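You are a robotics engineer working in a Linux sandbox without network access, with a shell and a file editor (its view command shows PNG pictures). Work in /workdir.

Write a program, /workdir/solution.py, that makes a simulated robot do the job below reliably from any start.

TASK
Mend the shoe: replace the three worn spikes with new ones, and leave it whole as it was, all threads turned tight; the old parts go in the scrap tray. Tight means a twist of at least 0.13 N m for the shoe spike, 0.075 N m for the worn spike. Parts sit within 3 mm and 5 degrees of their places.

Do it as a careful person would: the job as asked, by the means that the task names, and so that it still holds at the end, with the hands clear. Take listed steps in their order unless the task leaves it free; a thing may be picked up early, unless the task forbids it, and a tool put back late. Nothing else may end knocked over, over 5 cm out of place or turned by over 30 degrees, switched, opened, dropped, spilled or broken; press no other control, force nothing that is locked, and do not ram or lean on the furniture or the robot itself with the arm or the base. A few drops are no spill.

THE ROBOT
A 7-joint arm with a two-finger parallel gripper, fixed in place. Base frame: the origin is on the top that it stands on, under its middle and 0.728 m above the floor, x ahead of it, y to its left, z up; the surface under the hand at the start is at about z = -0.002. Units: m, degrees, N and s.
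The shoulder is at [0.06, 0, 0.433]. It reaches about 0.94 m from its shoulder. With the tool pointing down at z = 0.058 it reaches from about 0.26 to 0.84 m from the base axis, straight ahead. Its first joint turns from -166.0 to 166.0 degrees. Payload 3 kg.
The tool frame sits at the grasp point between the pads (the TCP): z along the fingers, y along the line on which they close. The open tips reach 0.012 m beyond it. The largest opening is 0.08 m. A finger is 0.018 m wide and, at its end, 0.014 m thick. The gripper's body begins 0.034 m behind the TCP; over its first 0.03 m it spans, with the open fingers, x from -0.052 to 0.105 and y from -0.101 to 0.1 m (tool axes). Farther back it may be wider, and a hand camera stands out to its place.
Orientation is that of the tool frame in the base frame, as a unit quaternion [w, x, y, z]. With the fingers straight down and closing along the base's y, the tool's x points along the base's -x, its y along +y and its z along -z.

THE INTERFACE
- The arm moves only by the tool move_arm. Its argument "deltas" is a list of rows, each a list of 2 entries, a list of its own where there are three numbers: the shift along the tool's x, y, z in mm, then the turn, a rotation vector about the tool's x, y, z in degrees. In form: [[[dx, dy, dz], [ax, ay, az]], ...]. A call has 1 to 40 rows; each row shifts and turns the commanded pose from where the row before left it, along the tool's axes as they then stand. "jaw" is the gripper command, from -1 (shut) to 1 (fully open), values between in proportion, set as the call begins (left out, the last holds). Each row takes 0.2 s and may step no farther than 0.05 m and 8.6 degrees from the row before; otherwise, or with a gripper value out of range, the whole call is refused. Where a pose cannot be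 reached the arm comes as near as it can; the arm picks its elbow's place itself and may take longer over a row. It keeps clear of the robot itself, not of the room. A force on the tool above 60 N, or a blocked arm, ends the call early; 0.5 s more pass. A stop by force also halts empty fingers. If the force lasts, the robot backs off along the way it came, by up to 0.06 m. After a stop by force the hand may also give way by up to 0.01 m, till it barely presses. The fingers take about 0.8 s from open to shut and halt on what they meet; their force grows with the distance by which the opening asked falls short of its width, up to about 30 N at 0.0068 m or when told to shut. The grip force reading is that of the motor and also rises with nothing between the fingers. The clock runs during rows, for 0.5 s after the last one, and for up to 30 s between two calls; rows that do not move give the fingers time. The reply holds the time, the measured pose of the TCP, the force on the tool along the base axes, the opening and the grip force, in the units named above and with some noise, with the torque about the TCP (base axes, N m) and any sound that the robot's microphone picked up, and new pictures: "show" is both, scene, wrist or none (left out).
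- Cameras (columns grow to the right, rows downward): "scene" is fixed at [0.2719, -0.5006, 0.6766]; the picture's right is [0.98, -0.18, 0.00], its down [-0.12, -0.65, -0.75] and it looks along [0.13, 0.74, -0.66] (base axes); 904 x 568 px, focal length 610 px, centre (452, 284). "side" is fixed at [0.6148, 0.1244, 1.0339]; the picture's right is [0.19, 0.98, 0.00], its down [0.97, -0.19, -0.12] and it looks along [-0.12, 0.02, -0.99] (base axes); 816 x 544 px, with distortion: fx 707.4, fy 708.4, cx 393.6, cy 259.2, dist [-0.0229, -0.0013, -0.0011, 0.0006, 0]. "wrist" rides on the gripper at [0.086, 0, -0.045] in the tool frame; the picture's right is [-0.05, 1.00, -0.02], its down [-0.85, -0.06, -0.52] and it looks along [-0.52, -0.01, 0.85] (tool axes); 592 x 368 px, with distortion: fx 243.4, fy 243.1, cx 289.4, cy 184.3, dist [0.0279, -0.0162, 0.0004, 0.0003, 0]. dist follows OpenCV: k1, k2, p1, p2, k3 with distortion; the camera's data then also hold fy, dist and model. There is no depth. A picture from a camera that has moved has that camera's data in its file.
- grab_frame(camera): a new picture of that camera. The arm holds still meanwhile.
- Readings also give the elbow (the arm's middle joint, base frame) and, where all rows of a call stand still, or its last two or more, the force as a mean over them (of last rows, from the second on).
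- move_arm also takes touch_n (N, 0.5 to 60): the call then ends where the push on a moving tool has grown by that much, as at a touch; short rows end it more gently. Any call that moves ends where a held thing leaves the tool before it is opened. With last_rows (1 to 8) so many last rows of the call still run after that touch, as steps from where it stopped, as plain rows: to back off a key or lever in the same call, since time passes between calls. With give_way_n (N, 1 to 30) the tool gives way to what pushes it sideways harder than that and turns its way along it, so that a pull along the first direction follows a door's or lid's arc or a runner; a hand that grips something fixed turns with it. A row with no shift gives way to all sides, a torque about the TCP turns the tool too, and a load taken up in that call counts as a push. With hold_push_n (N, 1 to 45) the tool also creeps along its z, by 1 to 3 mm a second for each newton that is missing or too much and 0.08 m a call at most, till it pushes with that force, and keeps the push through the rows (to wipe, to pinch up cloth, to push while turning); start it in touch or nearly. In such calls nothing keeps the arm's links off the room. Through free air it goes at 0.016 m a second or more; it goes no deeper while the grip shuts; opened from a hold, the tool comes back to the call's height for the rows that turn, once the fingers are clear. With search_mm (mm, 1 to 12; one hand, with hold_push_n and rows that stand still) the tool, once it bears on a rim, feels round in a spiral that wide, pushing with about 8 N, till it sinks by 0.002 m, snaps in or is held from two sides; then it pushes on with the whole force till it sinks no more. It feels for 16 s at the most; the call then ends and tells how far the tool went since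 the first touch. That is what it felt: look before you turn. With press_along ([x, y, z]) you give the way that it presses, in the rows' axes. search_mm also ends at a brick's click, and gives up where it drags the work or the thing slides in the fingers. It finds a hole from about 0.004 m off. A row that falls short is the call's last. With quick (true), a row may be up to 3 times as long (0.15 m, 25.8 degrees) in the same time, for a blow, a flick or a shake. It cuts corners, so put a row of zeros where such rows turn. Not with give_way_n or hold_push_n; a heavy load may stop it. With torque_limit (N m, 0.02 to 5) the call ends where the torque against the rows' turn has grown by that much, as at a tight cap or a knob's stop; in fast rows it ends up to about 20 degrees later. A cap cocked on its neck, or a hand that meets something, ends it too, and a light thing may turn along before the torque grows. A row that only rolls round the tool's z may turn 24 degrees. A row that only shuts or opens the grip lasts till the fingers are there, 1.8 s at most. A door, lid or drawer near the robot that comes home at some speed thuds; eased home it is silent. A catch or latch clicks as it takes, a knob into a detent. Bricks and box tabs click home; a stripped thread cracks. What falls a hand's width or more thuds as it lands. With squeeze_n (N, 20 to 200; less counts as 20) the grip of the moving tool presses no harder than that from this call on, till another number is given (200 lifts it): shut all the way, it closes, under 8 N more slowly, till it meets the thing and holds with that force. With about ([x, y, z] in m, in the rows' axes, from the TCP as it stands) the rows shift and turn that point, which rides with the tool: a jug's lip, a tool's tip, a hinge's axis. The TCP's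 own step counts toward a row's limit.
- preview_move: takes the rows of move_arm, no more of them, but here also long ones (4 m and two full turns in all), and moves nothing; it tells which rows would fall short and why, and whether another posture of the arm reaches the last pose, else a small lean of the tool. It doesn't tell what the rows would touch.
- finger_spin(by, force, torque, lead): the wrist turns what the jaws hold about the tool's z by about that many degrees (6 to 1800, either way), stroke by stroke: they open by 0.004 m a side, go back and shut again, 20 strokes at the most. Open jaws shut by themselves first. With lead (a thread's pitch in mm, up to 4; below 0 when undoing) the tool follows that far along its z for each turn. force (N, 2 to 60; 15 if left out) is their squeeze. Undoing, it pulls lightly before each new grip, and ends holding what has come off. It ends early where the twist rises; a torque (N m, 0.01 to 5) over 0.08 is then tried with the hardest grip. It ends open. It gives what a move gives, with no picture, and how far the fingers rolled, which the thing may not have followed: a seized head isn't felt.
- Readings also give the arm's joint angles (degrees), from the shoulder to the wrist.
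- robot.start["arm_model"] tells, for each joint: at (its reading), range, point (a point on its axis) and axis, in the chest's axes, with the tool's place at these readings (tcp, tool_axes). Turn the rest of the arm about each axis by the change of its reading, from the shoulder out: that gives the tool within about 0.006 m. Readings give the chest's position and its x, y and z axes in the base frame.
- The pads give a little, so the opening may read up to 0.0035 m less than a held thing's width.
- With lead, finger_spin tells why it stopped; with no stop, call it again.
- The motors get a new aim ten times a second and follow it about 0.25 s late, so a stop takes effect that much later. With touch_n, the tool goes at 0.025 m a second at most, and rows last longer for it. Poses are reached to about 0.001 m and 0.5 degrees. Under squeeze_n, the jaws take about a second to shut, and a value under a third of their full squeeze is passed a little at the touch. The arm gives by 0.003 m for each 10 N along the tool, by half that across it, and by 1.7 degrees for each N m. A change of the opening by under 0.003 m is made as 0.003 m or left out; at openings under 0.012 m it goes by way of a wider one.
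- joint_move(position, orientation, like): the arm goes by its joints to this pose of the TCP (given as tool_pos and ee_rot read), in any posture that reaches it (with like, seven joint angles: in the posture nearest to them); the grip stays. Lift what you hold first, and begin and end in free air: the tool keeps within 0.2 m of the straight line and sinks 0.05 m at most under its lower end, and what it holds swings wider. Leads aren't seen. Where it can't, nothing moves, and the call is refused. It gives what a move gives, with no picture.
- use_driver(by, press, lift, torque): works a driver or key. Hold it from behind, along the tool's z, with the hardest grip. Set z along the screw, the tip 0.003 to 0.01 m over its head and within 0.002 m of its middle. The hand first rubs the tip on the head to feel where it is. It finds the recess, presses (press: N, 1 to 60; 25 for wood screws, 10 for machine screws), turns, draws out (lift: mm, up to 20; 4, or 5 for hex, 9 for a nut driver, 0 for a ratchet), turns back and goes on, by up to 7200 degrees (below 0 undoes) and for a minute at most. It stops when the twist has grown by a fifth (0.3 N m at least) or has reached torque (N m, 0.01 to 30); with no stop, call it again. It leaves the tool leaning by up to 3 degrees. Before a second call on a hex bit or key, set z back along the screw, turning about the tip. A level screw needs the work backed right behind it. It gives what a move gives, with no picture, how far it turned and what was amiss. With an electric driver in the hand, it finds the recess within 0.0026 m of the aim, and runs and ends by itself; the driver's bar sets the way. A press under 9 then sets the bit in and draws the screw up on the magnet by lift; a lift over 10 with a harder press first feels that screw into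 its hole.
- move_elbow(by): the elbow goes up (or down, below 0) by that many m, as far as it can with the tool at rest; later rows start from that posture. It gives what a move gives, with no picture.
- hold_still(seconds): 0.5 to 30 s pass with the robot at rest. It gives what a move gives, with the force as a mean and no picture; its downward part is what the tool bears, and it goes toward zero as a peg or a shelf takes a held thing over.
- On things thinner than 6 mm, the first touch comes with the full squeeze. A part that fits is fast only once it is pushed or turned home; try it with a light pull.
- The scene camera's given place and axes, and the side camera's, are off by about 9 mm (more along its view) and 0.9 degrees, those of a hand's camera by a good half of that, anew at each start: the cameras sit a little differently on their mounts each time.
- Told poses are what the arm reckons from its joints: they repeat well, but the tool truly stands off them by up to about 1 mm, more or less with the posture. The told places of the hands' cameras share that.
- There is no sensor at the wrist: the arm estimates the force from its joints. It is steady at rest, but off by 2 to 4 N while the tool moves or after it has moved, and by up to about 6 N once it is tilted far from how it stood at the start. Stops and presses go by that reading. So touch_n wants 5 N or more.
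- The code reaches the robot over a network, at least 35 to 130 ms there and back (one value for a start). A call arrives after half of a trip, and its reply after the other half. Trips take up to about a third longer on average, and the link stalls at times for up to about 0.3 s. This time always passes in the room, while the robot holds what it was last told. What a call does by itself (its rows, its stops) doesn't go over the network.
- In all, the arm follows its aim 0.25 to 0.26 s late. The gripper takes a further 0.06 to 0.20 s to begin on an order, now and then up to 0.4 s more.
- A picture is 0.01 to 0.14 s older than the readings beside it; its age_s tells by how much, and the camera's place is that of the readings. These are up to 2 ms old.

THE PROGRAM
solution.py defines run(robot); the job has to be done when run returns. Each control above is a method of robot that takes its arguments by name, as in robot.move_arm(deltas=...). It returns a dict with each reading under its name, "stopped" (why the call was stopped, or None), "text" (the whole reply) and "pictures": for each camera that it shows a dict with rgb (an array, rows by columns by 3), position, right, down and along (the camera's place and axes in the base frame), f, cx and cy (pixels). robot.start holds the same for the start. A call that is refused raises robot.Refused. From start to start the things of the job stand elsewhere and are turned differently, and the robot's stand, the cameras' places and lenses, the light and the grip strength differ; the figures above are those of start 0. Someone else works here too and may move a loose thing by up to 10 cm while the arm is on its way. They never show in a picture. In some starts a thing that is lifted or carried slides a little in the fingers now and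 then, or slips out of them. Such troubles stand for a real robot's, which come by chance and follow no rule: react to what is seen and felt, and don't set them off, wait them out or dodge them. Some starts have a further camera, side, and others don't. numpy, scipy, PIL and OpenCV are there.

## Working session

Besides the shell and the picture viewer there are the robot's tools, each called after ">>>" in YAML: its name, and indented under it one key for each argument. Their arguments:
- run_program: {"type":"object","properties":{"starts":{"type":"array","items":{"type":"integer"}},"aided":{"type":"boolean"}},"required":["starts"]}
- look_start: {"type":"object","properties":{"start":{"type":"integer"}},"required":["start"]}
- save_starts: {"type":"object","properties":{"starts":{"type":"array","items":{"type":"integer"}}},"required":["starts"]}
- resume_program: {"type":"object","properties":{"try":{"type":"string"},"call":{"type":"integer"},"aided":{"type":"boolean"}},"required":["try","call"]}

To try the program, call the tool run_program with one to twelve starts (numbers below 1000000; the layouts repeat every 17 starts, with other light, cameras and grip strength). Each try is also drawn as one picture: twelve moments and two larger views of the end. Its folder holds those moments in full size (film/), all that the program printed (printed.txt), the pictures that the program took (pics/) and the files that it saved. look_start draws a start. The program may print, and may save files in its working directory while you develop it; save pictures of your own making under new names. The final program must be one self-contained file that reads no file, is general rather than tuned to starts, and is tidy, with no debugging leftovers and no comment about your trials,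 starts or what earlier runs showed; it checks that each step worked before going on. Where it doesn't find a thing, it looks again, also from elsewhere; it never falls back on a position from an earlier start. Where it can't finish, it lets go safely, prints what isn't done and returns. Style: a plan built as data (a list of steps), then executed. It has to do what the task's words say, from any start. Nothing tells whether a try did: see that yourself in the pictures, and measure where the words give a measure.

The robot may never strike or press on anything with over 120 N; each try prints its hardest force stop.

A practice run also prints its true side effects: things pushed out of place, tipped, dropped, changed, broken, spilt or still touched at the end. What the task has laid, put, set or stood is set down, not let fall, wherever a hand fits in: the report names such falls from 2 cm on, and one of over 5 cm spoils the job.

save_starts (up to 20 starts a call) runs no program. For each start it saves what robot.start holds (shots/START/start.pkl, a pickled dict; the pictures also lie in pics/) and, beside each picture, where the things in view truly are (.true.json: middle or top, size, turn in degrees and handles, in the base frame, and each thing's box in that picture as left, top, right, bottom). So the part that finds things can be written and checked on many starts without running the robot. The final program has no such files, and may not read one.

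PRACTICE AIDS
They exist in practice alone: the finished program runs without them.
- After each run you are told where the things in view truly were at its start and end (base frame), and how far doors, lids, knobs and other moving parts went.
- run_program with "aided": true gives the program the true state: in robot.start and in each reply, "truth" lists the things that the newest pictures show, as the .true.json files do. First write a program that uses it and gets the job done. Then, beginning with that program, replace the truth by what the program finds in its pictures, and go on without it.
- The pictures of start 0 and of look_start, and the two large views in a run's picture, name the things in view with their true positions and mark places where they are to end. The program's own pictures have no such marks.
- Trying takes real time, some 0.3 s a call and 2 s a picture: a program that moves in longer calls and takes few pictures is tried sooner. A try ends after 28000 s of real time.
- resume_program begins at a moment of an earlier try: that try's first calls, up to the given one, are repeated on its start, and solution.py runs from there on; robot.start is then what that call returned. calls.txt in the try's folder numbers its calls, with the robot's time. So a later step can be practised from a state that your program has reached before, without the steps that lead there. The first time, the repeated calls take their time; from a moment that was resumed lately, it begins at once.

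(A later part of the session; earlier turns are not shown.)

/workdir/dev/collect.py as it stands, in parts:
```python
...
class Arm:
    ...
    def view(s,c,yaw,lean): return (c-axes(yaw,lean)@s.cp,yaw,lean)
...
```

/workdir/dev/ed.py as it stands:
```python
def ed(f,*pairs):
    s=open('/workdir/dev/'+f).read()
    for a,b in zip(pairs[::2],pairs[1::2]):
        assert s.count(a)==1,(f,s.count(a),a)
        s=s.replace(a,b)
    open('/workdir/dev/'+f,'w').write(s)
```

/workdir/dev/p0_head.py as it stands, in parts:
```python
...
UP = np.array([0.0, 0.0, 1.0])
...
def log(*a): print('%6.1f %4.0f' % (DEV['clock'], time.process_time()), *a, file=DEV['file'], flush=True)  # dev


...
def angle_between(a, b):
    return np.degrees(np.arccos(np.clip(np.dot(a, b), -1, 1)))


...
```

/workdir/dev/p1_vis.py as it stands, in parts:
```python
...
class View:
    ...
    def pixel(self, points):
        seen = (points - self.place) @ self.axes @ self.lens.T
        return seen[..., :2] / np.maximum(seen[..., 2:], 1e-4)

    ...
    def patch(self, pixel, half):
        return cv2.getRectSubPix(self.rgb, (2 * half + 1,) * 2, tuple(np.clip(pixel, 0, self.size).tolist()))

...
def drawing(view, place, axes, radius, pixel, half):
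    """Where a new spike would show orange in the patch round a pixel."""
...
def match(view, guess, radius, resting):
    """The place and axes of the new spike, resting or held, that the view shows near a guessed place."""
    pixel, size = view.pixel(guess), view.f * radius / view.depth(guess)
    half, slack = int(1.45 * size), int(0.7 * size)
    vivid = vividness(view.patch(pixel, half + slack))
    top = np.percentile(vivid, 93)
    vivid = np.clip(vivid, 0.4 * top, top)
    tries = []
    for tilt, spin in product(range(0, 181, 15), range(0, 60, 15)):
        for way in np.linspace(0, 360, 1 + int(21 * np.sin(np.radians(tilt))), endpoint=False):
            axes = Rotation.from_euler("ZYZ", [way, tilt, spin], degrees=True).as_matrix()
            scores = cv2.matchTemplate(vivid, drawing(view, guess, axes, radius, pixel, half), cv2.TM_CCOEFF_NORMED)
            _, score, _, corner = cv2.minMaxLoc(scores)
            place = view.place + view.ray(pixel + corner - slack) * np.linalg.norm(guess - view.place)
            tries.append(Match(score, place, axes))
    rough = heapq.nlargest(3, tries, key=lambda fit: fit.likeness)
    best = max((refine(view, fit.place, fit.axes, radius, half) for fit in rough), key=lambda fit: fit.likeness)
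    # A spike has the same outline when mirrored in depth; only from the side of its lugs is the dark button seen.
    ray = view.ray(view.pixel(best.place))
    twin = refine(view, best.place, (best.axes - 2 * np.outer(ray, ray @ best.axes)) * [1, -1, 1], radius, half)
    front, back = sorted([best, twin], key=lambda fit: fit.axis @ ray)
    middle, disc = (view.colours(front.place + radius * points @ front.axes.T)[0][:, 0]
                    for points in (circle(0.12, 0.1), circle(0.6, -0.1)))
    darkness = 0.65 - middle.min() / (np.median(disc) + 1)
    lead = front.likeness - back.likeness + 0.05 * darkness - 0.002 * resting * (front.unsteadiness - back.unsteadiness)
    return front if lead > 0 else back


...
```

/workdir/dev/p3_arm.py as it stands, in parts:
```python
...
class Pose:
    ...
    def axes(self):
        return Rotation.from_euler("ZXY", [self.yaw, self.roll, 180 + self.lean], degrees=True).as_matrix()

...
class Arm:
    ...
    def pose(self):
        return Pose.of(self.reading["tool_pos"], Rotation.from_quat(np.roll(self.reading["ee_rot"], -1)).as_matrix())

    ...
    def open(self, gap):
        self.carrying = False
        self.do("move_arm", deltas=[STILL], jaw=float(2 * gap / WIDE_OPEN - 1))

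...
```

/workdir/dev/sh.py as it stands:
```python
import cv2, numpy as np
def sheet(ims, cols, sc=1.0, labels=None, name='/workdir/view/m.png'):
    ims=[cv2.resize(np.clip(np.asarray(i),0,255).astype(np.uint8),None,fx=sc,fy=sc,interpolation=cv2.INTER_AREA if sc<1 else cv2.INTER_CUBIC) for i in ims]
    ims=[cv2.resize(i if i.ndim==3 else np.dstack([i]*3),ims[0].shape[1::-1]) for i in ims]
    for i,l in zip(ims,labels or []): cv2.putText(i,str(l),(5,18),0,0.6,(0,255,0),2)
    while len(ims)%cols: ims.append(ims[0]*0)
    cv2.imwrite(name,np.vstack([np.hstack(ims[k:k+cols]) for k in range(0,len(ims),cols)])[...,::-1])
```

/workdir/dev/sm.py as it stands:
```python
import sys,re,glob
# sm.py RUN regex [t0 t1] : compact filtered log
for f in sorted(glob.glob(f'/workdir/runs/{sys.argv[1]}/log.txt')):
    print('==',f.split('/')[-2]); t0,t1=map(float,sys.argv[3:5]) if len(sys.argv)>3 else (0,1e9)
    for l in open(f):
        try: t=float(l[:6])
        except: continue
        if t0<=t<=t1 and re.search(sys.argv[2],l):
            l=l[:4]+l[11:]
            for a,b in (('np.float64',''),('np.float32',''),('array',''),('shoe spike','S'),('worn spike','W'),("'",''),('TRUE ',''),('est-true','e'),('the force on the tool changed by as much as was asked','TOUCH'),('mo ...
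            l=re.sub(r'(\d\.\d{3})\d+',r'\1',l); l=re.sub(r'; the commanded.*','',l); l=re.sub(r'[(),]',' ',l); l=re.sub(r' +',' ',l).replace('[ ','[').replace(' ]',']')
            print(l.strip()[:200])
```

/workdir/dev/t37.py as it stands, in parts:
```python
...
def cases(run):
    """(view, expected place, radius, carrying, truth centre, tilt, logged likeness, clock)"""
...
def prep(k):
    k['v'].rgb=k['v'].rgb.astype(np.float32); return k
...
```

```bash
cd /workdir/dev; python sm.py '028_start2039' 'see|TRUE|ranked|TROUBLE|!|find_' 790 1120 | cut -c1-190
```

```text
== 028_start2039
796 find_spare [0.267 -0.081 0.007] [[0.266 -0.081 0.007] 4]
796 spare S [0.265 -0.081 0.005] e [1.7 -0.2 -0.2] tilt 0 yaw 125.0 0.024
796 centred S [0.265 -0.081 0.005] e [1.9 -0.3 1.5] tilt 0 yaw 125.0 0.024
799 ranked 16.3 [0.266 -0.081 0.015] [-70. 0. 0.] room 0.010
813 see 0.994 off [0.9 -0.3 -1.2] in line [-0.2 -0.3 -0.2] axis [0.056 -0.002 -0.998]
813 match S [0.265 -0.081 0.005] e [0.8 1.4 -1.] tilt 0 yaw 125.0 0.024
816 ! {1 touch_n: 12} [0.266 -0.080 0.033] [-70. -0. -1.] 0.032 [-0.8 -0.2 -2.3] -0.16 [-17 43 -4 170 -5 -32 76] out of reach approached as far as the arm can: row 1 row 1: joint 6 at its en
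816 TROUBLE start new spike 3 in its thread the arm did not get to its place out of reach
836 find_spare [0.266 -0.081 0.007] [[0.267 -0.081 0.007] 4]
836 spare S [0.265 -0.081 0.005] e [2. -0.2 -0.4] tilt 0 yaw 125.0 0.024
836 centred S [0.265 -0.081 0.005] e [2.1 -0.3 1.1] tilt 0 yaw 125.0 0.024
840 ranked 21.0 [0.267 -0.081 0.015] [-90. 0. 0.] room 0.009
856 see 0.993 off [-0.1 -0.7 -0.7] in line [-0.4 -0.7 -0.4] axis [0.048 0.003 -0.998]
856 match S [0.265 -0.081 0.005] e [0.4 1.2 -0.3] tilt 0 yaw 125.0 0.024
858 ! {1 touch_n: 12} [0.265 -0.080 0.032] [-90. -0. -1.] 0.032 [0.9 -1.9 -1.1] 0.15 [-17 43 -4 170 -4 -33 95] out of reach approached as far as the arm can: row 1 row 1: joint 6 at its end 
859 TROUBLE start new spike 3 in its thread the arm did not get to its place out of reach
881 find_spare [0.267 -0.081 0.007] [[0.267 -0.081 0.008] 4]
881 spare S [0.265 -0.081 0.005] e [2. -0.3 1.] tilt 0 yaw 125.0 0.024
881 centred S [0.265 -0.081 0.005] e [2.1 -0.2 2.3] tilt 0 yaw 125.0 0.024
885 ranked 21.8 [0.267 -0.081 0.016] [95. 0. 0.] room 0.008
893 see 0.985 off [0.8 0.6 -0.2] in line [0.3 0.6 0.3] axis [0.066 0.023 -0.997]
893 match S [0.265 -0.081 0.005] e [0.5 -1.4 -1.2] tilt 0 yaw 125.0 0.024
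895 ! {1 touch_n: 12} [0.266 -0.081 0.035] [95. -0. -0.] 0.032 [-0.3 0.0 -1.5] 0.09 [-20 43 -2 170 -3 -33 -92] out of reach approached as far as the arm can: row 1 row 1: joint 6 at its end 
896 ! {1 touch_n: 12} [0.267 -0.082 0.030] [95. -0. 0.] 0.032 [-0.6 0.4 -1.7] -0.16 [-20 44 -2 170 -4 -33 -92] out of reach approached as far as the arm can: row 1 row 1: joint 6 at its end 
897 TROUBLE start new spike 3 in its thread the arm did not get to its place out of reach
913 find_spare [0.267 -0.081 0.008] [[0.267 -0.081 0.008] 4]
913 spare S [0.265 -0.081 0.005] e [2. -0.2 0.1] tilt 0 yaw 125.0 0.024
913 centred S [0.265 -0.081 0.005] e [2.1 -0.2 1.1] tilt 0 yaw 125.0 0.024
917 ranked 29.0 [0.268 -0.085 0.015] [-54. 0. 0.] room 0.009
926 see 0.993 off [0.5 -0.5 -0.2] in line [0.2 -0.5 0.2] axis [0.063 -0.002 -0.998]
926 match S [0.265 -0.081 0.005] e [-0.1 1.4 -0.3] tilt 0 yaw 125.0 0.024
927 ! {1 touch_n: 12} [0.268 -0.085 0.033] [-54. -0. -0.] 0.032 [-0.7 -0.1 -0.8] 0.24 [-20 43 -2 170 -2 -33 57] out of reach approached as far as the arm can: row 1 row 1: joint 6 at its end
928 ! {1 touch_n: 12} [0.267 -0.085 0.029] [-54. 1. -0.] 0.032 [-0.2 0.5 -1.0] -0.05 [-21 44 -2 169 -3 -32 57] out of reach approached as far as the arm can: row 1 row 1: joint 6 at its end 
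929 TROUBLE start new spike 3 in its thread the arm did not get to its place out of reach
944 find_spare [0.267 -0.081 0.008] [[0.266 -0.081 0.007] 4]
944 spare S [0.265 -0.081 0.005] e [1.9 -0.2 -0.1] tilt 0 yaw 125.0 0.024
944 centred S [0.265 -0.081 0.005] e [2.1 -0.3 1.3] tilt 0 yaw 125.0 0.024
948 ranked 31.0 [0.267 -0.079 0.015] [80. 15. 0.] room 0.017
962 see 0.985 off [1.1 0.7 -1.6] in line [-0.3 0.7 -0.3] axis [0.282 -0.034 -0.958]
962 match S [0.265 -0.081 0.005] e [0.3 -1. -1.8] tilt 0 yaw 125.0 0.024
968 see 0.974 off [0.7 -0.1 0.5] in line [0.4 -0.1 0.6] axis [0.237 0.029 -0.971]
968 match S [0.266 -0.08 0.034] e [1.3 -0.5 -0.9] tilt 0 yaw 125.0 0.024
968 held S [0.266 -0.08 0.034] e [1. -0.5 -0.7] tilt 0 yaw 125.0 0.024
968 ranked 1.3 [0.376 0.363 0.016] [25. 15. 0.] room 0.025
983 ! {22 touch_n: 6} [0.377 0.363 0.017] [25. 15. 0.] 0.022 [-2.0 -0.9 -1.1] 0.17 [51 46 -2 122 -10 27 -14] stopped in row 14: TOUCH
985 set down S [0.376 0.362 0.005] e [0.1 -0.5 2.9] tilt 0 yaw 140.0 0.024
1007 find_spare [0.375 0.361 0.008] [[0.377 0.362 0.008] 6]
1007 spare S [0.376 0.362 0.005] e [1. 0.2 0.6] tilt 0 yaw 140.0 0.024
1007 centred S [0.376 0.362 0.005] e [1. 0.3 1.6] tilt 0 yaw 140.0 0.024
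1013 ranked 0.0 [0.377 0.362 0.016] [25. 0. 0.] room 0.025
1021 see 0.986 off [-0.5 0.3 0.3] in line [-0.1 0.4 -0.1] axis [0.043 0.001 -0.999]
1021 match S [0.376 0.362 0.005] e [-0.9 -0.6 -0.3] tilt 0 yaw 140.0 0.024
1027 see 0.973 off [-0.3 0. 0.6] in line [0.2 0. 0.3] axis [0.032 0.021 -0.999]
1027 match S [0.377 0.362 0.034] e [-0.6 -0.2 -1.3] tilt 0 yaw 140.0 0.024
1027 held S [0.377 0.362 0.034] e [-0.2 -0.2 -1.6] tilt 0 yaw 140.0 0.024
1036 see 0.894 off [-0.2 -0.5 0.4] in line [0.1 -0.5 0.2] axis [0.646 0.134 -0.751]
1036 match S [0.402 0.051 0.235] e [0.2 -1.1 -1.2] tilt 1 yaw -174.0 0.024
1036 held S [0.402 0.051 0.235] e [0.6 -1.1 -1.4] tilt 1 yaw -174.0 0.024
1036 TROUBLE start new spike 3 in its thread the new spike has shifted in the fingers
1038 see 0.893 off [-0.7 -0.1 0.7] in line [0.1 -0.1 0.2] axis [0.625 0.143 -0.767]
1038 match S [0.402 0.051 0.235] e [-0.3 -1.1 -0.8] tilt 1 yaw -174.0 0.024
1038 held S [0.402 0.051 0.235] e [0.5 -1.1 -1.2] tilt 1 yaw -174.0 0.024
1038 ranked 2.6 [0.502 0.402 0.015] [115. 40. 0.] room 0.025
1050 ! {23 touch_n: 6} [0.502 0.402 0.016] [114. 40. 0.] 0.021 [-1.5 0.0 -0.9] 0.0 [74 60 -28 106 -54 20 -45] stopped in row 16: TOUCH
1051 set down S [0.519 0.396 0.005] e [-12.1 4.7 4.2] tilt 28 yaw -122.0 0.024
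1076 find_spare [0.507 0.400 0.009] [[0.520 0.396 0.008] 6]
1076 spare S [0.519 0.396 0.005] e [1.9 0.8 0.2] tilt 28 yaw -122.0 0.024
1076 centred S [0.519 0.396 0.005] e [2.5 1. 1.7] tilt 28 yaw -122.0 0.024
1083 ranked 0.0 [0.520 0.396 0.015] [25. 0. 0.] room 0.025
1088 see 0.989 off [0.2 -0.1 -0.8] in line [-0.3 -0.1 -0.3] axis [-0.141 -0.419 -0.896]
1088 match S [0.519 0.396 0.005] e [-1.4 -1.4 -1.] tilt 28 yaw -122.0 0.024
1089 ranked 5.2 [0.524 0.396 0.015] [-45. 25. 0.] room 0.025
1098 see 0.987 off [-0.6 -0.2 -0.4] in line [-0.4 -0.2 -0.5] axis [-0.025 0.026 -0.999]
1098 match S [0.519 0.396 0.005] e [-2.1 0.8 -1.3] tilt 28 yaw -122.0 0.024
1105 see 0.981 off [1. 0.2 -0.6] in line [0. 0.2 0.] axis [-0.064 0.026 -0.997]
1105 match S [0.519 0.396 0.035] e [-0.6 1. -2.1] tilt 28 yaw -122.0 0.024
1105 held S [0.519 0.396 0.035] e [-1.7 1. -1.4] tilt 28 yaw -122.0 0.024
1116 see 0.854 off [3. -0.5 -2.1] in line [-0.1 -0.5 -0.2] axis [0.771 0.089 -0.630]
1116 match S [0.403 0.05 0.236] e [2.9 -0.6 -3.1] tilt 3 yaw -3.0 0.024
1116 held S [0.403 0.05 0.236] e [-0.2 -0.7 -1.1] tilt 3 yaw -3.0 0.024
1116 TROUBLE start new spike 3 in its thread the new spike has shifted in the fingers
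1116 ranked 0.0 [0.494 0.496 0.015] [25. 0. 0.] room 0.025
```

```bash
cd /workdir/dev; cat t37.py t38.py; python sm.py '028_*' ' see 0\.([0-8]|9[0-5])' | cut -c1-150
```

```text
from t18 import *
import re,sys,os
def cases(run):
    """(view, expected place, radius, carrying, truth centre, tilt, logged likeness, clock)"""
    f=f'/tmp/see_{run}.pkl'
    if os.path.exists(f): return pickle.load(open(f,'rb'))
    V,R=views(run); L=open(f'../runs/{run}/log.txt').read().split('\n'); out=[]
    for i,l in enumerate(L):
        if ' see ' in l and 'picture' in L[i-1] and 'TRUE' in L[i+1]:
            v=V[int(L[i-1].split()[-1])]
            m=re.search(r'spike \[(.*?)\] est-true \[(.*?)\] tilt (\S+) yaw \S+ (\S+)',L[i+1]); c=np.array([float(x) for x in m[1].split(',')])+0.12*float(m[4])*UP
            e=np.array([float(x) for x in m[2].split()])/1000; off=np.array([float(x) for x in re.search(r'off \[(.*?)\]',l)[1].split()])/1000
            exp=c+v.pose.axes@(e-off); v.truth=None; v.rgb=v.rgb.astype(np.uint8)
            out.append(dict(v=v,exp=exp,r=R['radius'],held=v.last['grip_force']>10,c=c,tilt=float(m[3]),like=float(l.split()[3]),t=l[:6].strip(),run=run))
    pickle.dump(out,open(f,'wb')); return out
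def prep(k):
    k['v'].rgb=k['v'].rgb.astype(np.float32); return k
ALL=[d.split('/')[-2] for d in sorted(glob.glob('../runs/0[12]*/room.pkl')) if d.split('/')[-2][:3] in ('013','014','017','018','024')]
if __name__=='__main__':
    K=[k for run in ALL for k in cases(run) if k['like']<0.93 and np.linalg.norm(k['exp']-k['c'])<0.01]
    seen={}; ims=[]
    for k in K:
        key=(k['run'],tuple((k['c']*50).round()))
        if key in seen: continue
        seen[key]=1; v=prep(k)['v']; p=v.patch(v.pixel(k['exp']),70); r=redness(p)
        a=cv2.resize(p,(200,200)).astype(np.uint8); b=cv2.resize(np.clip(r*600,0,255),(200,200)).astype(np.uint8)
        cv2.putText(a,'%s %s %.2f'%(k['run'][9:],k['t'],k['like']),(3,14),0,0.5,(255,255,255)); ims.append(np.hstack([a,np.dstack([b]*3)]))
    print(len(K),len(ims)); sheet(ims[-20:],4)
from t37 import *
import importlib.util
spec=importlib.util.spec_from_file_location('m',sys.argv[1]); M=importlib.util.module_from_spec(spec); sys.modules['m']=M; spec.loader.exec_module(M)
cv2.setNumThreads(1)
rows=[]; seen={}
for run in ALL:
    for k in cases(run):
        if np.linalg.norm(k['exp']-k['c'])>0.01: kind='gone'
        elif k['held']: kind='seat' if k['c'][2]>0.1 else 'held'
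        else: kind='home' if k['c'][2]>0.1 else 'table'
        key=(run,kind,round(k['tilt']/20),k['like']<0.9); seen[key]=seen.get(key,0)+1
        if seen[key]>(3 if kind=='table' and k['like']<0.9 else 1) or (kind=='home' and k['like']>0.96): continue
        v=prep(k)['v']; f=M.match(v,k['exp'],k['r'],not k['held'])
        rows.append((kind,run[9:],k['t'],f.likeness,abs(angle_between(f.axis,UP)-k['tilt']),1000*np.linalg.norm(v.nearest_in_line(f.place,k['c'])-k['c']) if k['tilt']<10 else np.nan))
for kind in ('table','held','seat','home','gone'):
    A=np.array([r[3:] for r in rows if r[0]==kind])
    print(kind,len(A),'like',np.nanpercentile(A[:,0],[0,5,50,100]).round(2),'tilt',np.percentile(A[:,1],[50,90,100]).round(),'mm',np.nanpercentile(A[:,2],[50,90,100]).round(1))
print([(r[0],r[1],r[2],round(float(r[3]),2),round(r[4])) for r in rows if r[0]!='gone' and (r[4]>11 or r[3]<0.86)])
== 028_start2000
325 see 0.931 off [-2.2 -0.1 0.5] in line [-0.4 -0. -0.6] axis [-0.003 0.050 -0.998]
823 see 0.942 off [0.5 -0.5 -0.3] in line [-0. -0.5 -0.] axis [-0.030 -0.021 -0.999]
== 028_start2007
322 see 0.926 off [-1.8 -0.2 0.6] in line [-0.2 -0.1 -0.3] axis [-0.084 -0.024 -0.996]
== 028_start2014
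== 028_start2019
== 028_start2039
1036 see 0.894 off [-0.2 -0.5 0.4] in line [0.1 -0.5 0.2] axis [0.646 0.134 -0.751]
1038 see 0.893 off [-0.7 -0.1 0.7] in line [0.1 -0.1 0.2] axis [0.625 0.143 -0.767]
1116 see 0.854 off [3. -0.5 -2.1] in line [-0.1 -0.5 -0.2] axis [0.771 0.089 -0.630]
== 028_start2041
567 see 0.942 off [-0.7 -0.2 0.6] in line [0.1 -0.1 0.1] axis [-0.056 -0.001 -0.998]
== 028_start2048
302 see 0.271 off [-23.4 1.1 29.3] in line [1.9 1.3 1.8] axis [-0.351 -0.876 -0.328]
880 see 0.954 off [-1.2 0. 1.6] in line [0.4 0. 0.5] axis [0.030 0.019 -0.999]
893 see 0.949 off [-1.3 0.3 1.3] in line [0.2 0.3 0.3] axis [0.045 0.026 -0.998]
== 028_start2049
325 see 0.955 off [-0.7 0.5 -6.2] in line [-3.4 0.5 -3.5] axis [-0.022 -0.004 -0.999]
332 see 0.949 off [2.9 0. -1.5] in line [0.2 0. 0.3] axis [0.019 -0.006 -0.999]
380 see 0.94 off [0.3 -0.3 -4.9] in line [-2.3 -0.3 -2.4] axis [-0.025 -0.001 -0.999]
388 see 0.929 off [1.2 0.1 -0.5] in line [0.2 0.1 0.2] axis [0.010 -0.014 -0.999]
626 see 0.932 off [-3.2 0.6 -5.8] in line [-4.5 0.6 -4.6] axis [-0.000 -0.076 -0.997]
679 see 0.839 off [3.2 0.1 0.4] in line [2.2 0.1 1.7] axis [-0.747 0.118 0.654]
695 see 0.852 off [3.2 -0.1 -0.1] in line [1.9 -0.1 1.5] axis [-0.772 0.100 0.627]
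757 see 0.902 off [0.8 -0.4 -4.8] in line [-2. -0.4 -2.] axis [-0.007 0.111 -0.993]
764 see 0.925 off [0.3 0.3 0.7] in line [0.4 0.3 0.6] axis [0.014 -0.049 -0.998]
1006 see 0.935 off [-3.1 1. -6.1] in line [-4.5 1. -4.7] axis [0.013 -0.027 -0.999]
1012 see 0.908 off [-1.6 0.5 2.5] in line [0.6 0.5 0.9] axis [-0.010 0.078 -0.996]
1070 see 0.934 off [-0.9 -0.2 -4.] in line [-2.4 -0.2 -2.5] axis [-0.051 0.048 -0.997]
1078 see 0.916 off [0.2 0.2 0.6] in line [0.3 0.2 0.5] axis [0.014 -0.013 -0.999]
1088 see 0.956 off [0.7 -0. -0.8] in line [-0.1 -0. -0.2] axis [-0.022 -0.004 -0.999]
== 028_start2059
328 see 0.914 off [-4.4 -0.5 2.8] in line [0.2 -0.2 0.4] axis [0.029 0.027 -0.999]
== 028_start37
309 see 0.927 off [0.5 -0.3 -0.2] in line [0.1 -0.3 0.1] axis [-0.040 0.033 -0.998]
648 see 0.948 off [-0. 0.1 -0.1] in line [-0.1 0.1 -0.1] axis [0.016 0.021 -0.999]
== 028_start42
724 see 0.95 off [-1. -0.5 0.9] in line [0.1 -0.4 0.3] axis [-0.036 -0.013 -0.999]
1121 see 0.935 off [-1.2 0. 0.5] in line [-0. 0. -0.1] axis [-0.010 0.012 -0.999]
== 028_start48
410 see 0.954 off [-2.5 -0.8 2.5] in line [0.4 -0.5 0.6] axis [-0.327 0.042 -0.943]
475 see 0.948 off [0.7 -0.3 0.2] in line [0.3 -0.3 0.5] axis [0.008 0.019 -0.999]
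778 see 0.933 off [-1. -0.5 1.7] in line [0.5 -0.4 0.7] axis [-0.040 0.035 -0.998]
1090 see 0.956 off [-3.5 -0.8 3.3] in line [0.5 -0.4 0.7] axis [-0.959 -0.059 -0.274]
1159 see 0.953 off [-2.4 -1.1 2.2] in line [0.3 -0.8 0.4] axis [-0.045 -0.022 -0.998]
```

```bash
cd /workdir/dev; python sm.py '028_start2049' 'calibrate|chart|TRUE (seat|felt|spare|centred|match|held|touch)|see|TROUBLE' 0 770 | cut -c1-150; cat > t41.py <<'E'
from t37 import *
from sh import sheet
K=[k for run in ('028_start2039','028_start2049') for k in cases(run) if k['like']<0.94]
ims=[];lab=[]
for k in K[:12]:
    v=prep(k)['v']; px=v.pixel(k['exp']); p=v.patch(px,75)
    f=match(v,k['exp'],k['r'],not k['held']); d=drawing(v,f.place,f.axes,k['r'],px,75)
    a=cv2.resize(p,(300,300),interpolation=cv2.INTER_CUBIC).clip(0,255).astype(np.uint8); b=a.copy()
    cv2.drawContours(b,cv2.findContours((cv2.resize(d,(300,300))>0.5).astype(np.uint8),cv2.RETR_LIST,1)[0],-1,(0,255,255),1)
    ims.append(np.hstack([a,b])); lab.append('%s %s %.2f'%(k['run'][9:],k['t'],f.likeness))
sheet(ims,3,1,lab)
E
python t41.py
```

```text
== 028_start2049
47 calibrate 7 [-3.485 5.762 1.24 3.953 5.212 3.980] px 0.086
47 chart R 0.011 table -0.001 spares [[0.081 0.409 0.008] [0.293 0.221 0.008] [0.403 0.359 0.008]] [14 14 12] Tray middle= [0.537 0.601 -0.001] half= 
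117 felt S [0.272 0.4 0.14] e [-0.7 -0.8 0.1] tilt 0 yaw -131.0 0.023
119 calibrate 7 [-4.306 2.696 3.358 0.706 6.481 -3.112] px 0.113
119 chart R 0.011 table -0.006 spares [[0.080 0.408 0.004] [0.294 0.220 0.003] [0.404 0.360 0.003]] [17 17 16] Tray middle= [0.536 0.605 -0.006] half=
119 seat S [0.272 0.4 0.14] e [-1. -0.3 0.1] tilt 0 yaw -131.0 0.023
119 seat S [0.237 0.362 0.14] e [-0.9 -0.2 0.2] tilt 0 yaw -131.0 0.023
119 seat S [0.281 0.325 0.14] e [-1. -0.5 0.2] tilt 0 yaw -131.0 0.023
119 seat S [0.228 0.308 0.14] e [-0.6 -0.9 0.3] tilt 0 yaw -131.0 0.023
119 seat W [0.394 0.463 0.14] e [-1.2 0.1 -0.2] tilt 0 yaw -131.0 0.023
119 seat W [0.356 0.495 0.14] e [-1. 0.3 -0.9] tilt 0 yaw -131.0 0.023
119 seat W [0.313 0.365 0.14] e [-1.3 -0.1 -0.9] tilt 0 yaw -131.0 0.023
119 seat S [0.081 0.409 0.001] e [-0.9 -1. 1.1] tilt 0 yaw 96.0 0.023
119 seat S [0.295 0.221 0.001] e [-0.3 -0.5 0.2] tilt 0 yaw -165.0 0.023
119 seat S [0.404 0.36 0.001] e [0.1 0.1 -0.3] tilt 0 yaw -178.0 0.023
311 spare S [0.081 0.409 0.001] e [-0.2 0.7 -5.8] tilt 0 yaw 96.0 0.023
311 centred S [0.081 0.409 0.001] e [-0.5 1. -4.5] tilt 0 yaw 96.0 0.023
325 see 0.955 off [-0.7 0.5 -6.2] in line [-3.4 0.5 -3.5] axis [-0.022 -0.004 -0.999]
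325 match S [0.081 0.409 0.001] e [-1.4 0.5 -0.4] tilt 0 yaw 96.0 0.023
332 see 0.949 off [2.9 0. -1.5] in line [0.2 0. 0.3] axis [0.019 -0.006 -0.999]
332 match S [0.081 0.408 0.031] e [-0.6 0.4 -0.4] tilt 1 yaw 96.0 0.023
332 held S [0.081 0.408 0.031] e [-3.2 0.4 1.5] tilt 1 yaw 96.0 0.023
366 spare S [0.098 0.597 0.001] e [-1.5 -0.1 -3.3] tilt 0 yaw 96.0 0.023
366 centred S [0.098 0.597 0.001] e [-1.5 -0.1 -2.1] tilt 0 yaw 96.0 0.023
380 see 0.94 off [0.3 -0.3 -4.9] in line [-2.3 -0.3 -2.4] axis [-0.025 -0.001 -0.999]
380 match S [0.098 0.597 0.001] e [-0.2 1.2 -1.6] tilt 0 yaw 96.0 0.023
388 see 0.929 off [1.2 0.1 -0.5] in line [0.2 0.1 0.2] axis [0.010 -0.014 -0.999]
388 match S [0.098 0.597 0.029] e [-0.8 1.1 -1.3] tilt 0 yaw 96.0 0.023
388 held S [0.098 0.597 0.029] e [-1.9 1.1 -0.5] tilt 0 yaw 96.0 0.023
399 see 0.966 off [0.7 0.8 -0.3] in line [0.1 0.8 0.1] axis [-0.004 0.006 -1.]
399 match S [0.393 0.461 0.17] e [-0.8 1.7 -0.8] tilt 0 yaw 49.0 0.023
399 held S [0.393 0.461 0.17] e [-1.4 1.7 -0.3] tilt 0 yaw 49.0 0.023
407 touch S [0.394 0.463 0.143] e [-1.2 0.1 -3.2] tilt 0 yaw 149.0 0.023
476 see 0.994 off [-0. -0.3 -0.7] in line [-0.4 -0.3 -0.3] axis [0.042 0.005 -0.999]
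476 match S [0.394 0.463 0.14] e [-1.2 0.1 -0.5] tilt 0 yaw 123.0 0.023
608 spare S [0.295 0.221 0.001] e [-0.3 0.8 -6.] tilt 0 yaw -165.0 0.023
608 centred S [0.295 0.221 0.001] e [-0.5 1.1 -5.3] tilt 0 yaw -165.0 0.023
626 see 0.932 off [-3.2 0.6 -5.8] in line [-4.5 0.6 -4.6] axis [-0.000 -0.076 -0.997]
626 match S [0.295 0.221 0.001] e [-3.5 1. 0.2] tilt 0 yaw -165.0 0.023
626 TROUBLE start new spike 2 in its thread the new spike has moved
656 spare S [0.404 0.36 0.001] e [-0.7 0.7 -0.8] tilt 0 yaw -178.0 0.023
656 centred S [0.404 0.36 0.001] e [-0.6 0.5 -2.8] tilt 0 yaw -178.0 0.023
679 see 0.839 off [3.2 0.1 0.4] in line [2.2 0.1 1.7] axis [-0.747 0.118 0.654]
679 match S [0.404 0.36 0.001] e [2.6 0.2 1.6] tilt 0 yaw -178.0 0.023
695 see 0.852 off [3.2 -0.1 -0.1] in line [1.9 -0.1 1.5] axis [-0.772 0.100 0.627]
695 match S [0.404 0.36 0.001] e [2.6 -0.1 1.1] tilt 0 yaw -178.0 0.023
701 see 0.967 off [-6. -0.1 -0.9] in line [-2.2 -0.1 -3.3] axis [-0.396 0.001 -0.918]
701 match S [0.404 0.359 0.031] e [-4.6 -0.9 1.8] tilt 1 yaw -179.0 0.023
701 held S [0.404 0.359 0.031] e [-0.8 -0.8 -0.6] tilt 1 yaw -179.0 0.023
741 spare S [0.583 0.402 0.001] e [-1.2 0.9 -2.2] tilt 0 yaw 108.0 0.023
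741 centred S [0.583 0.402 0.001] e [-1.4 0.7 -1.7] tilt 0 yaw 108.0 0.023
757 see 0.902 off [0.8 -0.4 -4.8] in line [-2. -0.4 -2.] axis [-0.007 0.111 -0.993]
757 match S [0.583 0.402 0.001] e [0.5 1.1 -2.5] tilt 0 yaw 108.0 0.023
764 see 0.925 off [0.3 0.3 0.7] in line [0.4 0.3 0.6] axis [0.014 -0.049 -0.998]
764 match S [0.584 0.402 0.03] e [-1.8 1.6 -0.5] tilt 0 yaw 107.0 0.023
764 held S [0.584 0.402 0.03] e [-1.7 1.6 -0.6] tilt 0 yaw 107.0 0.023
```

View /workdir/view/m.png

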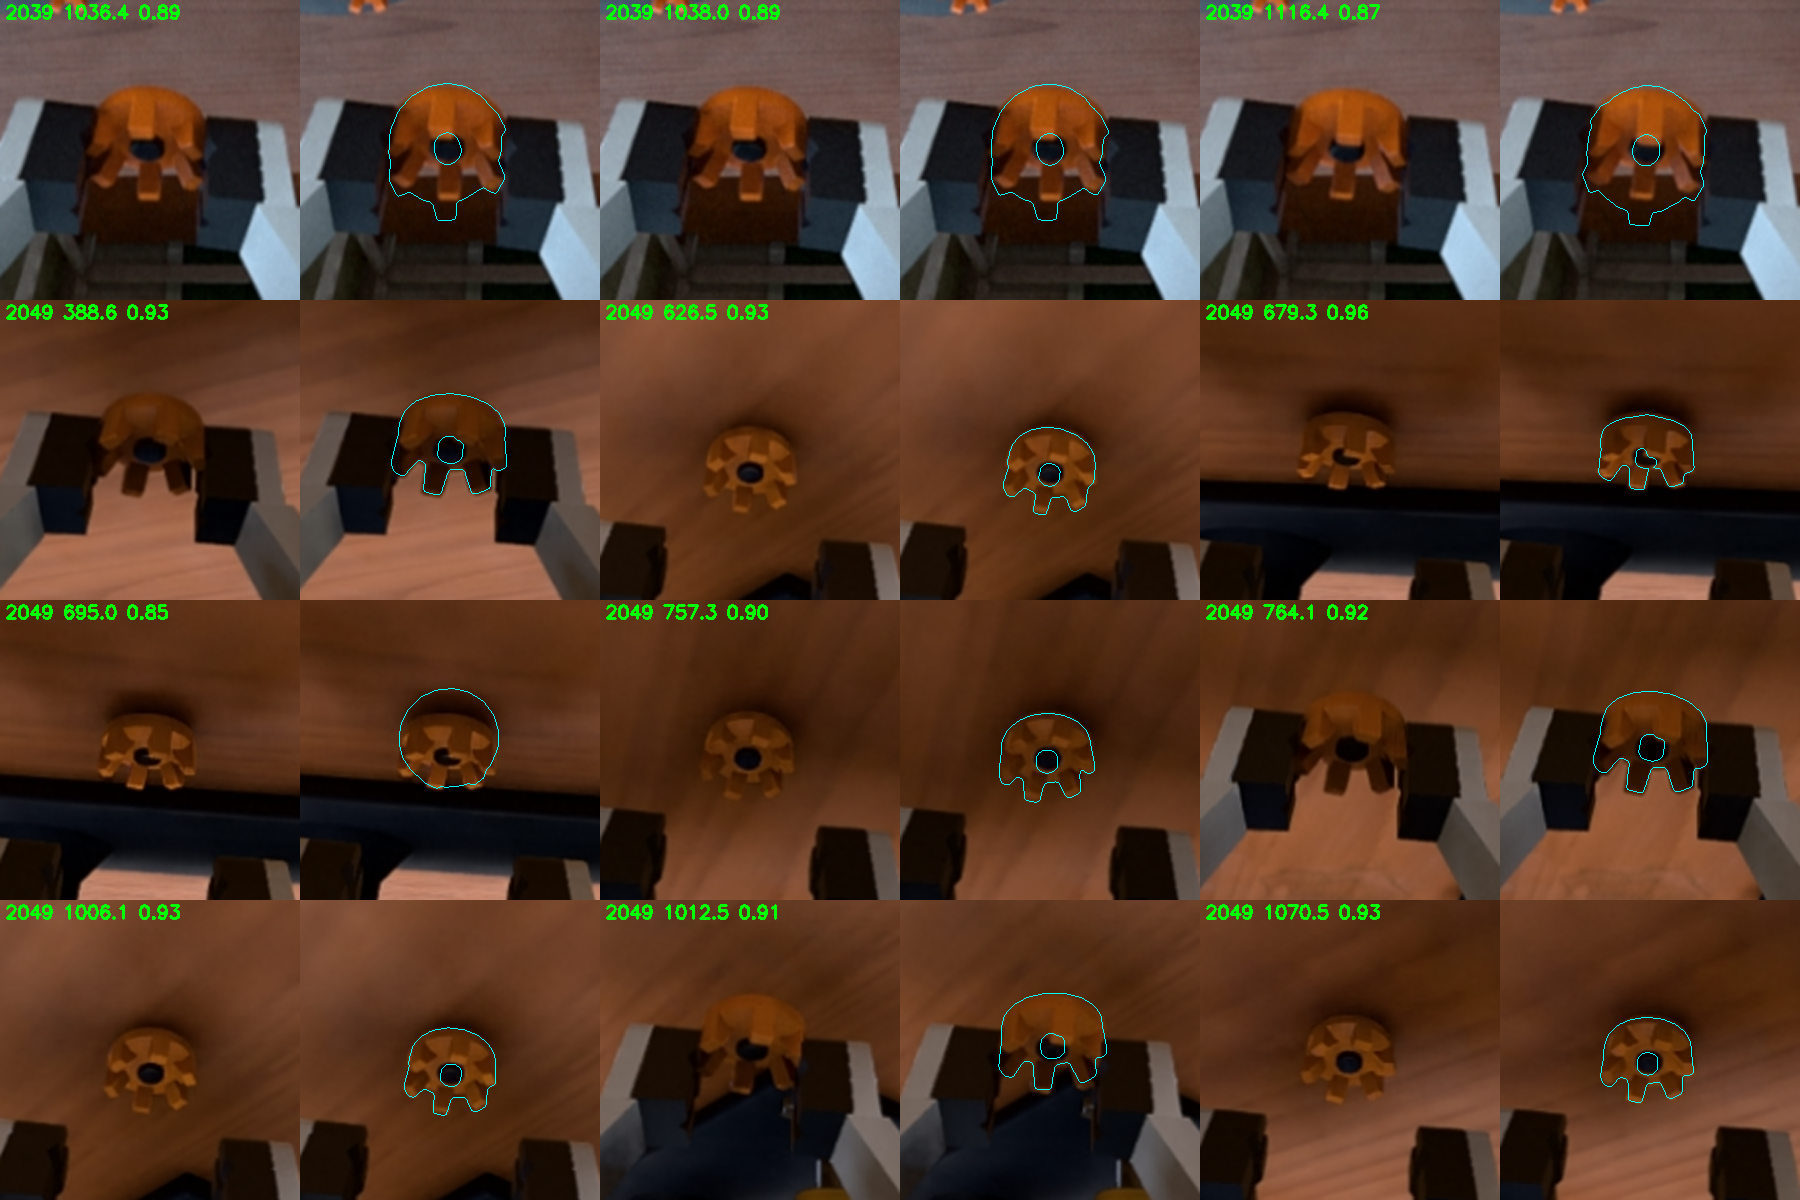

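```bash
cd /workdir/dev; cat > t42.py <<'E'
import re,glob,numpy as np
np.set_printoptions(precision=1,suppress=True,linewidth=200)
for f in sorted(glob.glob('../runs/02[48]_*/log.txt')):
    D={}
    for l in open(f):
        m=re.search(r'TRUE (\w+) shoe spike \[(.*?)\] est-true \[(.*?)\] tilt (\S+)',l)
        if m and float(m[4])<5:
            e=np.array(m[3].split(),float); z=float(m[2].split(',')[2])
            if np.abs(e).max()<15: D.setdefault(m[1]+('T' if z<0.02 else 'S' if z>0.1 else 'H'),[]).append(e)
    print(f.split('/')[-2][9:].rjust(4),*['%s %s'%(k[:4]+k[-1],np.median(D[k],0)) for k in ('spareT','centredT','matchT','heldS','touchS') if k in D])
E
python t42.py; python sm.py '02[48]_*' 'search_mm' | grep -v == | wc -l
```

```text
  34 sparT [-0.3 -0.3 -1.7] centT [-0.2 -0.4  0.1] matcT [-0.8  0.1  0.8] heldS [ 0.1 -0.1 -0.4] toucS [-0.1  0.1 -4. ]
  36 sparT [-0.5  0.1  0.9] centT [-0.5  0.1  2.4]
  37 sparT [ 0.4 -0.1 -2.8] centT [ 0.3 -0.2 -0.3] matcT [ 1.3  0.1 -0.6] heldS [-0.8 -0.3 -0.4] toucS [ 0.5 -0.7 -4.5]
  38 sparT [ 0.2 -0.3 -2.2] centT [ 0.3 -0.2 -0.6] matcT [ 1.9  0.  -0.7] heldS [ 0.4  0.  -0.1] toucS [-0.1 -0.6 -4.4]
  39 sparT [-0.3 -0.2 -0.9] centT [-0.2  0.1  0.1] matcT [-0.8  0.2  0.6] heldS [-0.3  0.  -0.7] toucS [-0.5 -0.2 -4.3]
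  40 sparT [-0.8 -0.2 -1.9] centT [-0.7  0.  -0.3] matcT [-0.8  0.5  1.4] heldS [ 0.   0.1 -0.8] toucS [-0.8  0.1 -5.2]
  41 sparT [-0.8  0.3 -0.6] centT [-0.8  0.3  0.2] matcT [ 0.1  0.3 -0.3] heldS [-0.5 -0.4 -0.9] toucS [-0.2 -0.1 -4.8]
  42 sparT [ 0.4 -0.3 -0.9] centT [ 0.3 -0.3  0.2] matcT [ 1.1 -0.1  1.7] heldS [ 0.2 -0.7 -1.1] toucS [ 0.3 -0.2 -3.5]
  43 sparT [-0.4  0.1 -1.5] centT [-0.2  0.1 -0.1] matcT [-0.4  0.4  0.3] heldS [-0.3  0.   0. ] toucS [-1.  -0.2 -4. ]
  47 sparT [ 0.2  0.  -3.3] centT [ 0.  -0.2 -1.3] matcT [ 0.   0.7 -0.7] heldS [ 0.6  0.6 -0.1] toucS [-0.2 -0.3 -5.7]
  48 sparT [-0.6  0.3 -2.4] centT [-0.5  0.6 -1.1] matcT [0.3 0.2 0.1] heldS [-1.9 -0.4  0.4] toucS [-0.8  0.7 -2.8]
  49 sparT [ 0.8 -1.4 -0.8] centT [ 0.9 -1.5 -0.2] matcT [ 1.1 -1.5 -1.8] heldS [ 1.   0.6 -0.3] toucS [ 1.2 -0.4 -3.7]
2000 sparT [ 0.2  0.2 -2.8] centT [0.1 0.2 0.4] matcT [-0.8  0.1  0.5] heldS [0.4 0.2 0. ] toucS [ 1.3 -0.5 -3.7]
2007 sparT [ 0.6  0.5 -2.1] centT [0.3 0.3 0. ] matcT [-1.8  0.1  1.2] heldS [-0.4  0.1 -0.2] toucS [ 0.8 -0.3 -5.4]
2014 sparT [-0.6  0.1 -1.9] centT [-0.6  0.2 -0.6] matcT [-0.1 -0.1  0.6] heldS [-0.4  0.   0. ] toucS [-0.4  0.1 -4. ]
2019 sparT [ 0.   0.1 -1.5] centT [-0.2  0.1  0.3] matcT [-0.9  0.   0.6] heldS [-0.5  0.2 -0.1] toucS [ 0.2  0.1 -6.1]
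2039 sparT [ 1.9 -0.3  0.1] centT [ 2.  -0.3  1.5] matcT [ 0.3 -0.6 -0.3] heldS [ 0.6 -1.1 -1.3] toucS [ 0.6 -0.3 -2.9]
2041 sparT [ 0.5  0.  -1.4] centT [0.  0.1 0.7] matcT [-0.5 -0.5 -0.1] heldS [ 0.2 -0.3 -1.2] toucS [ 0.4 -0.2 -4.8]
2048 sparT [ 0.4  0.3 -0.4] centT [0.3 0.6 0.9] matcT [-0.4  0.7 -0.4] heldS [-0.3  0.6 -0.9] toucS [-0.7  0.9 -3.1]
2049 sparT [-0.7  0.7 -3.4] centT [-0.6  0.7 -2.8] matcT [-0.8  1.1 -0.1] heldS [-2.   0.3 -0.3] toucS [-1.2  0.1 -3.9]
2059 sparT [-0.2  0.1 -0.5] centT [-0.2 -0.1  0.9]
  37 sparT [ 0.5 -0.4 -3.1] centT [ 0.2 -0.6 -1. ] matcT [ 0.7 -0.1  0.2] heldS [-0.2 -0.8  0.4] toucS [ 0.3 -0.6 -4.9]
  42 sparT [ 0.4 -0.3 -0.6] centT [ 0.4 -0.1  0.4] matcT [-0.6 -0.2  0.6] heldS [ 0.4 -0.2 -0.5] toucS [ 0.4  0.1 -3.5]
  48 sparT [-0.7  1.1 -2.8] centT [-0.7  0.9 -0.9] matcT [-0.2  0.6 -0.3] toucS [-0.4  0.7 -3.2]
3
```

```bash
cd /workdir/dev; cp p1_vis.py /tmp/p1_old.py; cat > /tmp/e.py <<'E'
from ed import ed
ed('p1_vis.py','''    rough = heapq.nlargest(3, tries, key=lambda fit: fit.likeness)
''','''    tries.sort(key=lambda fit: -fit.likeness)
    straight = UP if resting else -view.pose.axes[:, 2]
    rough = tries[:3] + [fit for fit in tries[3:] if angle_between(fit.axis, straight) < 12][:1]
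''')
ed('t37.py',"'018','024')","'018','024','028')")
E
PYTHONPATH=.:$PYTHONPATH python /tmp/e.py; python t41.py; (python t38.py p1_vis.py > /tmp/new.txt 2>&1 &) ; sleep 100; python t38.py /tmp/p1_old.py; cat /tmp/new.txt
```

```text
table 71 like [0.85 0.97 0.99 1.  ] tilt [  3.   5. 106.] mm [0.6 1.3 2.7]
held 70 like [0.88 0.95 0.98 1.  ] tilt [  2.   5. 133.] mm [0.6 0.9 1.2]
seat 54 like [0.82 0.89 0.97 0.99] tilt [ 2.  4. 53.] mm [0.7 1.5 2. ]
home 1 like [0.99 0.99 0.99 0.99] tilt [1. 1. 1.] mm [0.2 0.2 0.2]
gone 11 like [0.12 0.13 0.48 0.7 ] tilt [ 63. 155. 170.] mm [ 57.1  75.5 102.2]
[('held', '7', '1018.5', 0.88, 133), ('table', '15', '577.7', 0.99, 11), ('held', '3', '537.6', 0.97, 40), ('seat', '3', '353.4', 0.91, 14), ('seat', '9', '760.2', 0.82, 53), ('seat', '37', '550.6', 0.84, 33), ('seat', '2039', '1036.4', 0.89, 41), ('table', '2049', '695.0', 0.85, 106), ('table', '42', '942.5', 0.98, 38), ('held', '48', '1090.5', 0.93, 19)]
table 71 like [0.95 0.97 0.99 1.  ] tilt [ 3.  5. 38.] mm [0.6 1.3 1.7]
held 70 like [0.88 0.96 0.98 1.  ] tilt [  2.   5. 133.] mm [0.6 0.9 1.2]
seat 54 like [0.82 0.89 0.97 0.99] tilt [ 2.  4. 53.] mm [0.7 1.5 2. ]
home 1 like [0.99 0.99 0.99 0.99] tilt [1. 1. 1.] mm [0.2 0.2 0.2]
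gone 11 like [0.13 0.14 0.48 0.7 ] tilt [ 59. 155. 170.] mm [57.2 74.3 96.1]
[('held', '7', '1018.5', 0.88, 133), ('table', '15', '577.7', 0.99, 11), ('held', '3', '537.6', 0.97, 40), ('seat', '3', '353.4', 0.91, 14), ('seat', '9', '760.2', 0.82, 53), ('seat', '37', '550.6', 0.84, 33), ('table', '42', '942.5', 0.98, 38), ('held', '48', '1090.5', 0.97, 11)]
```

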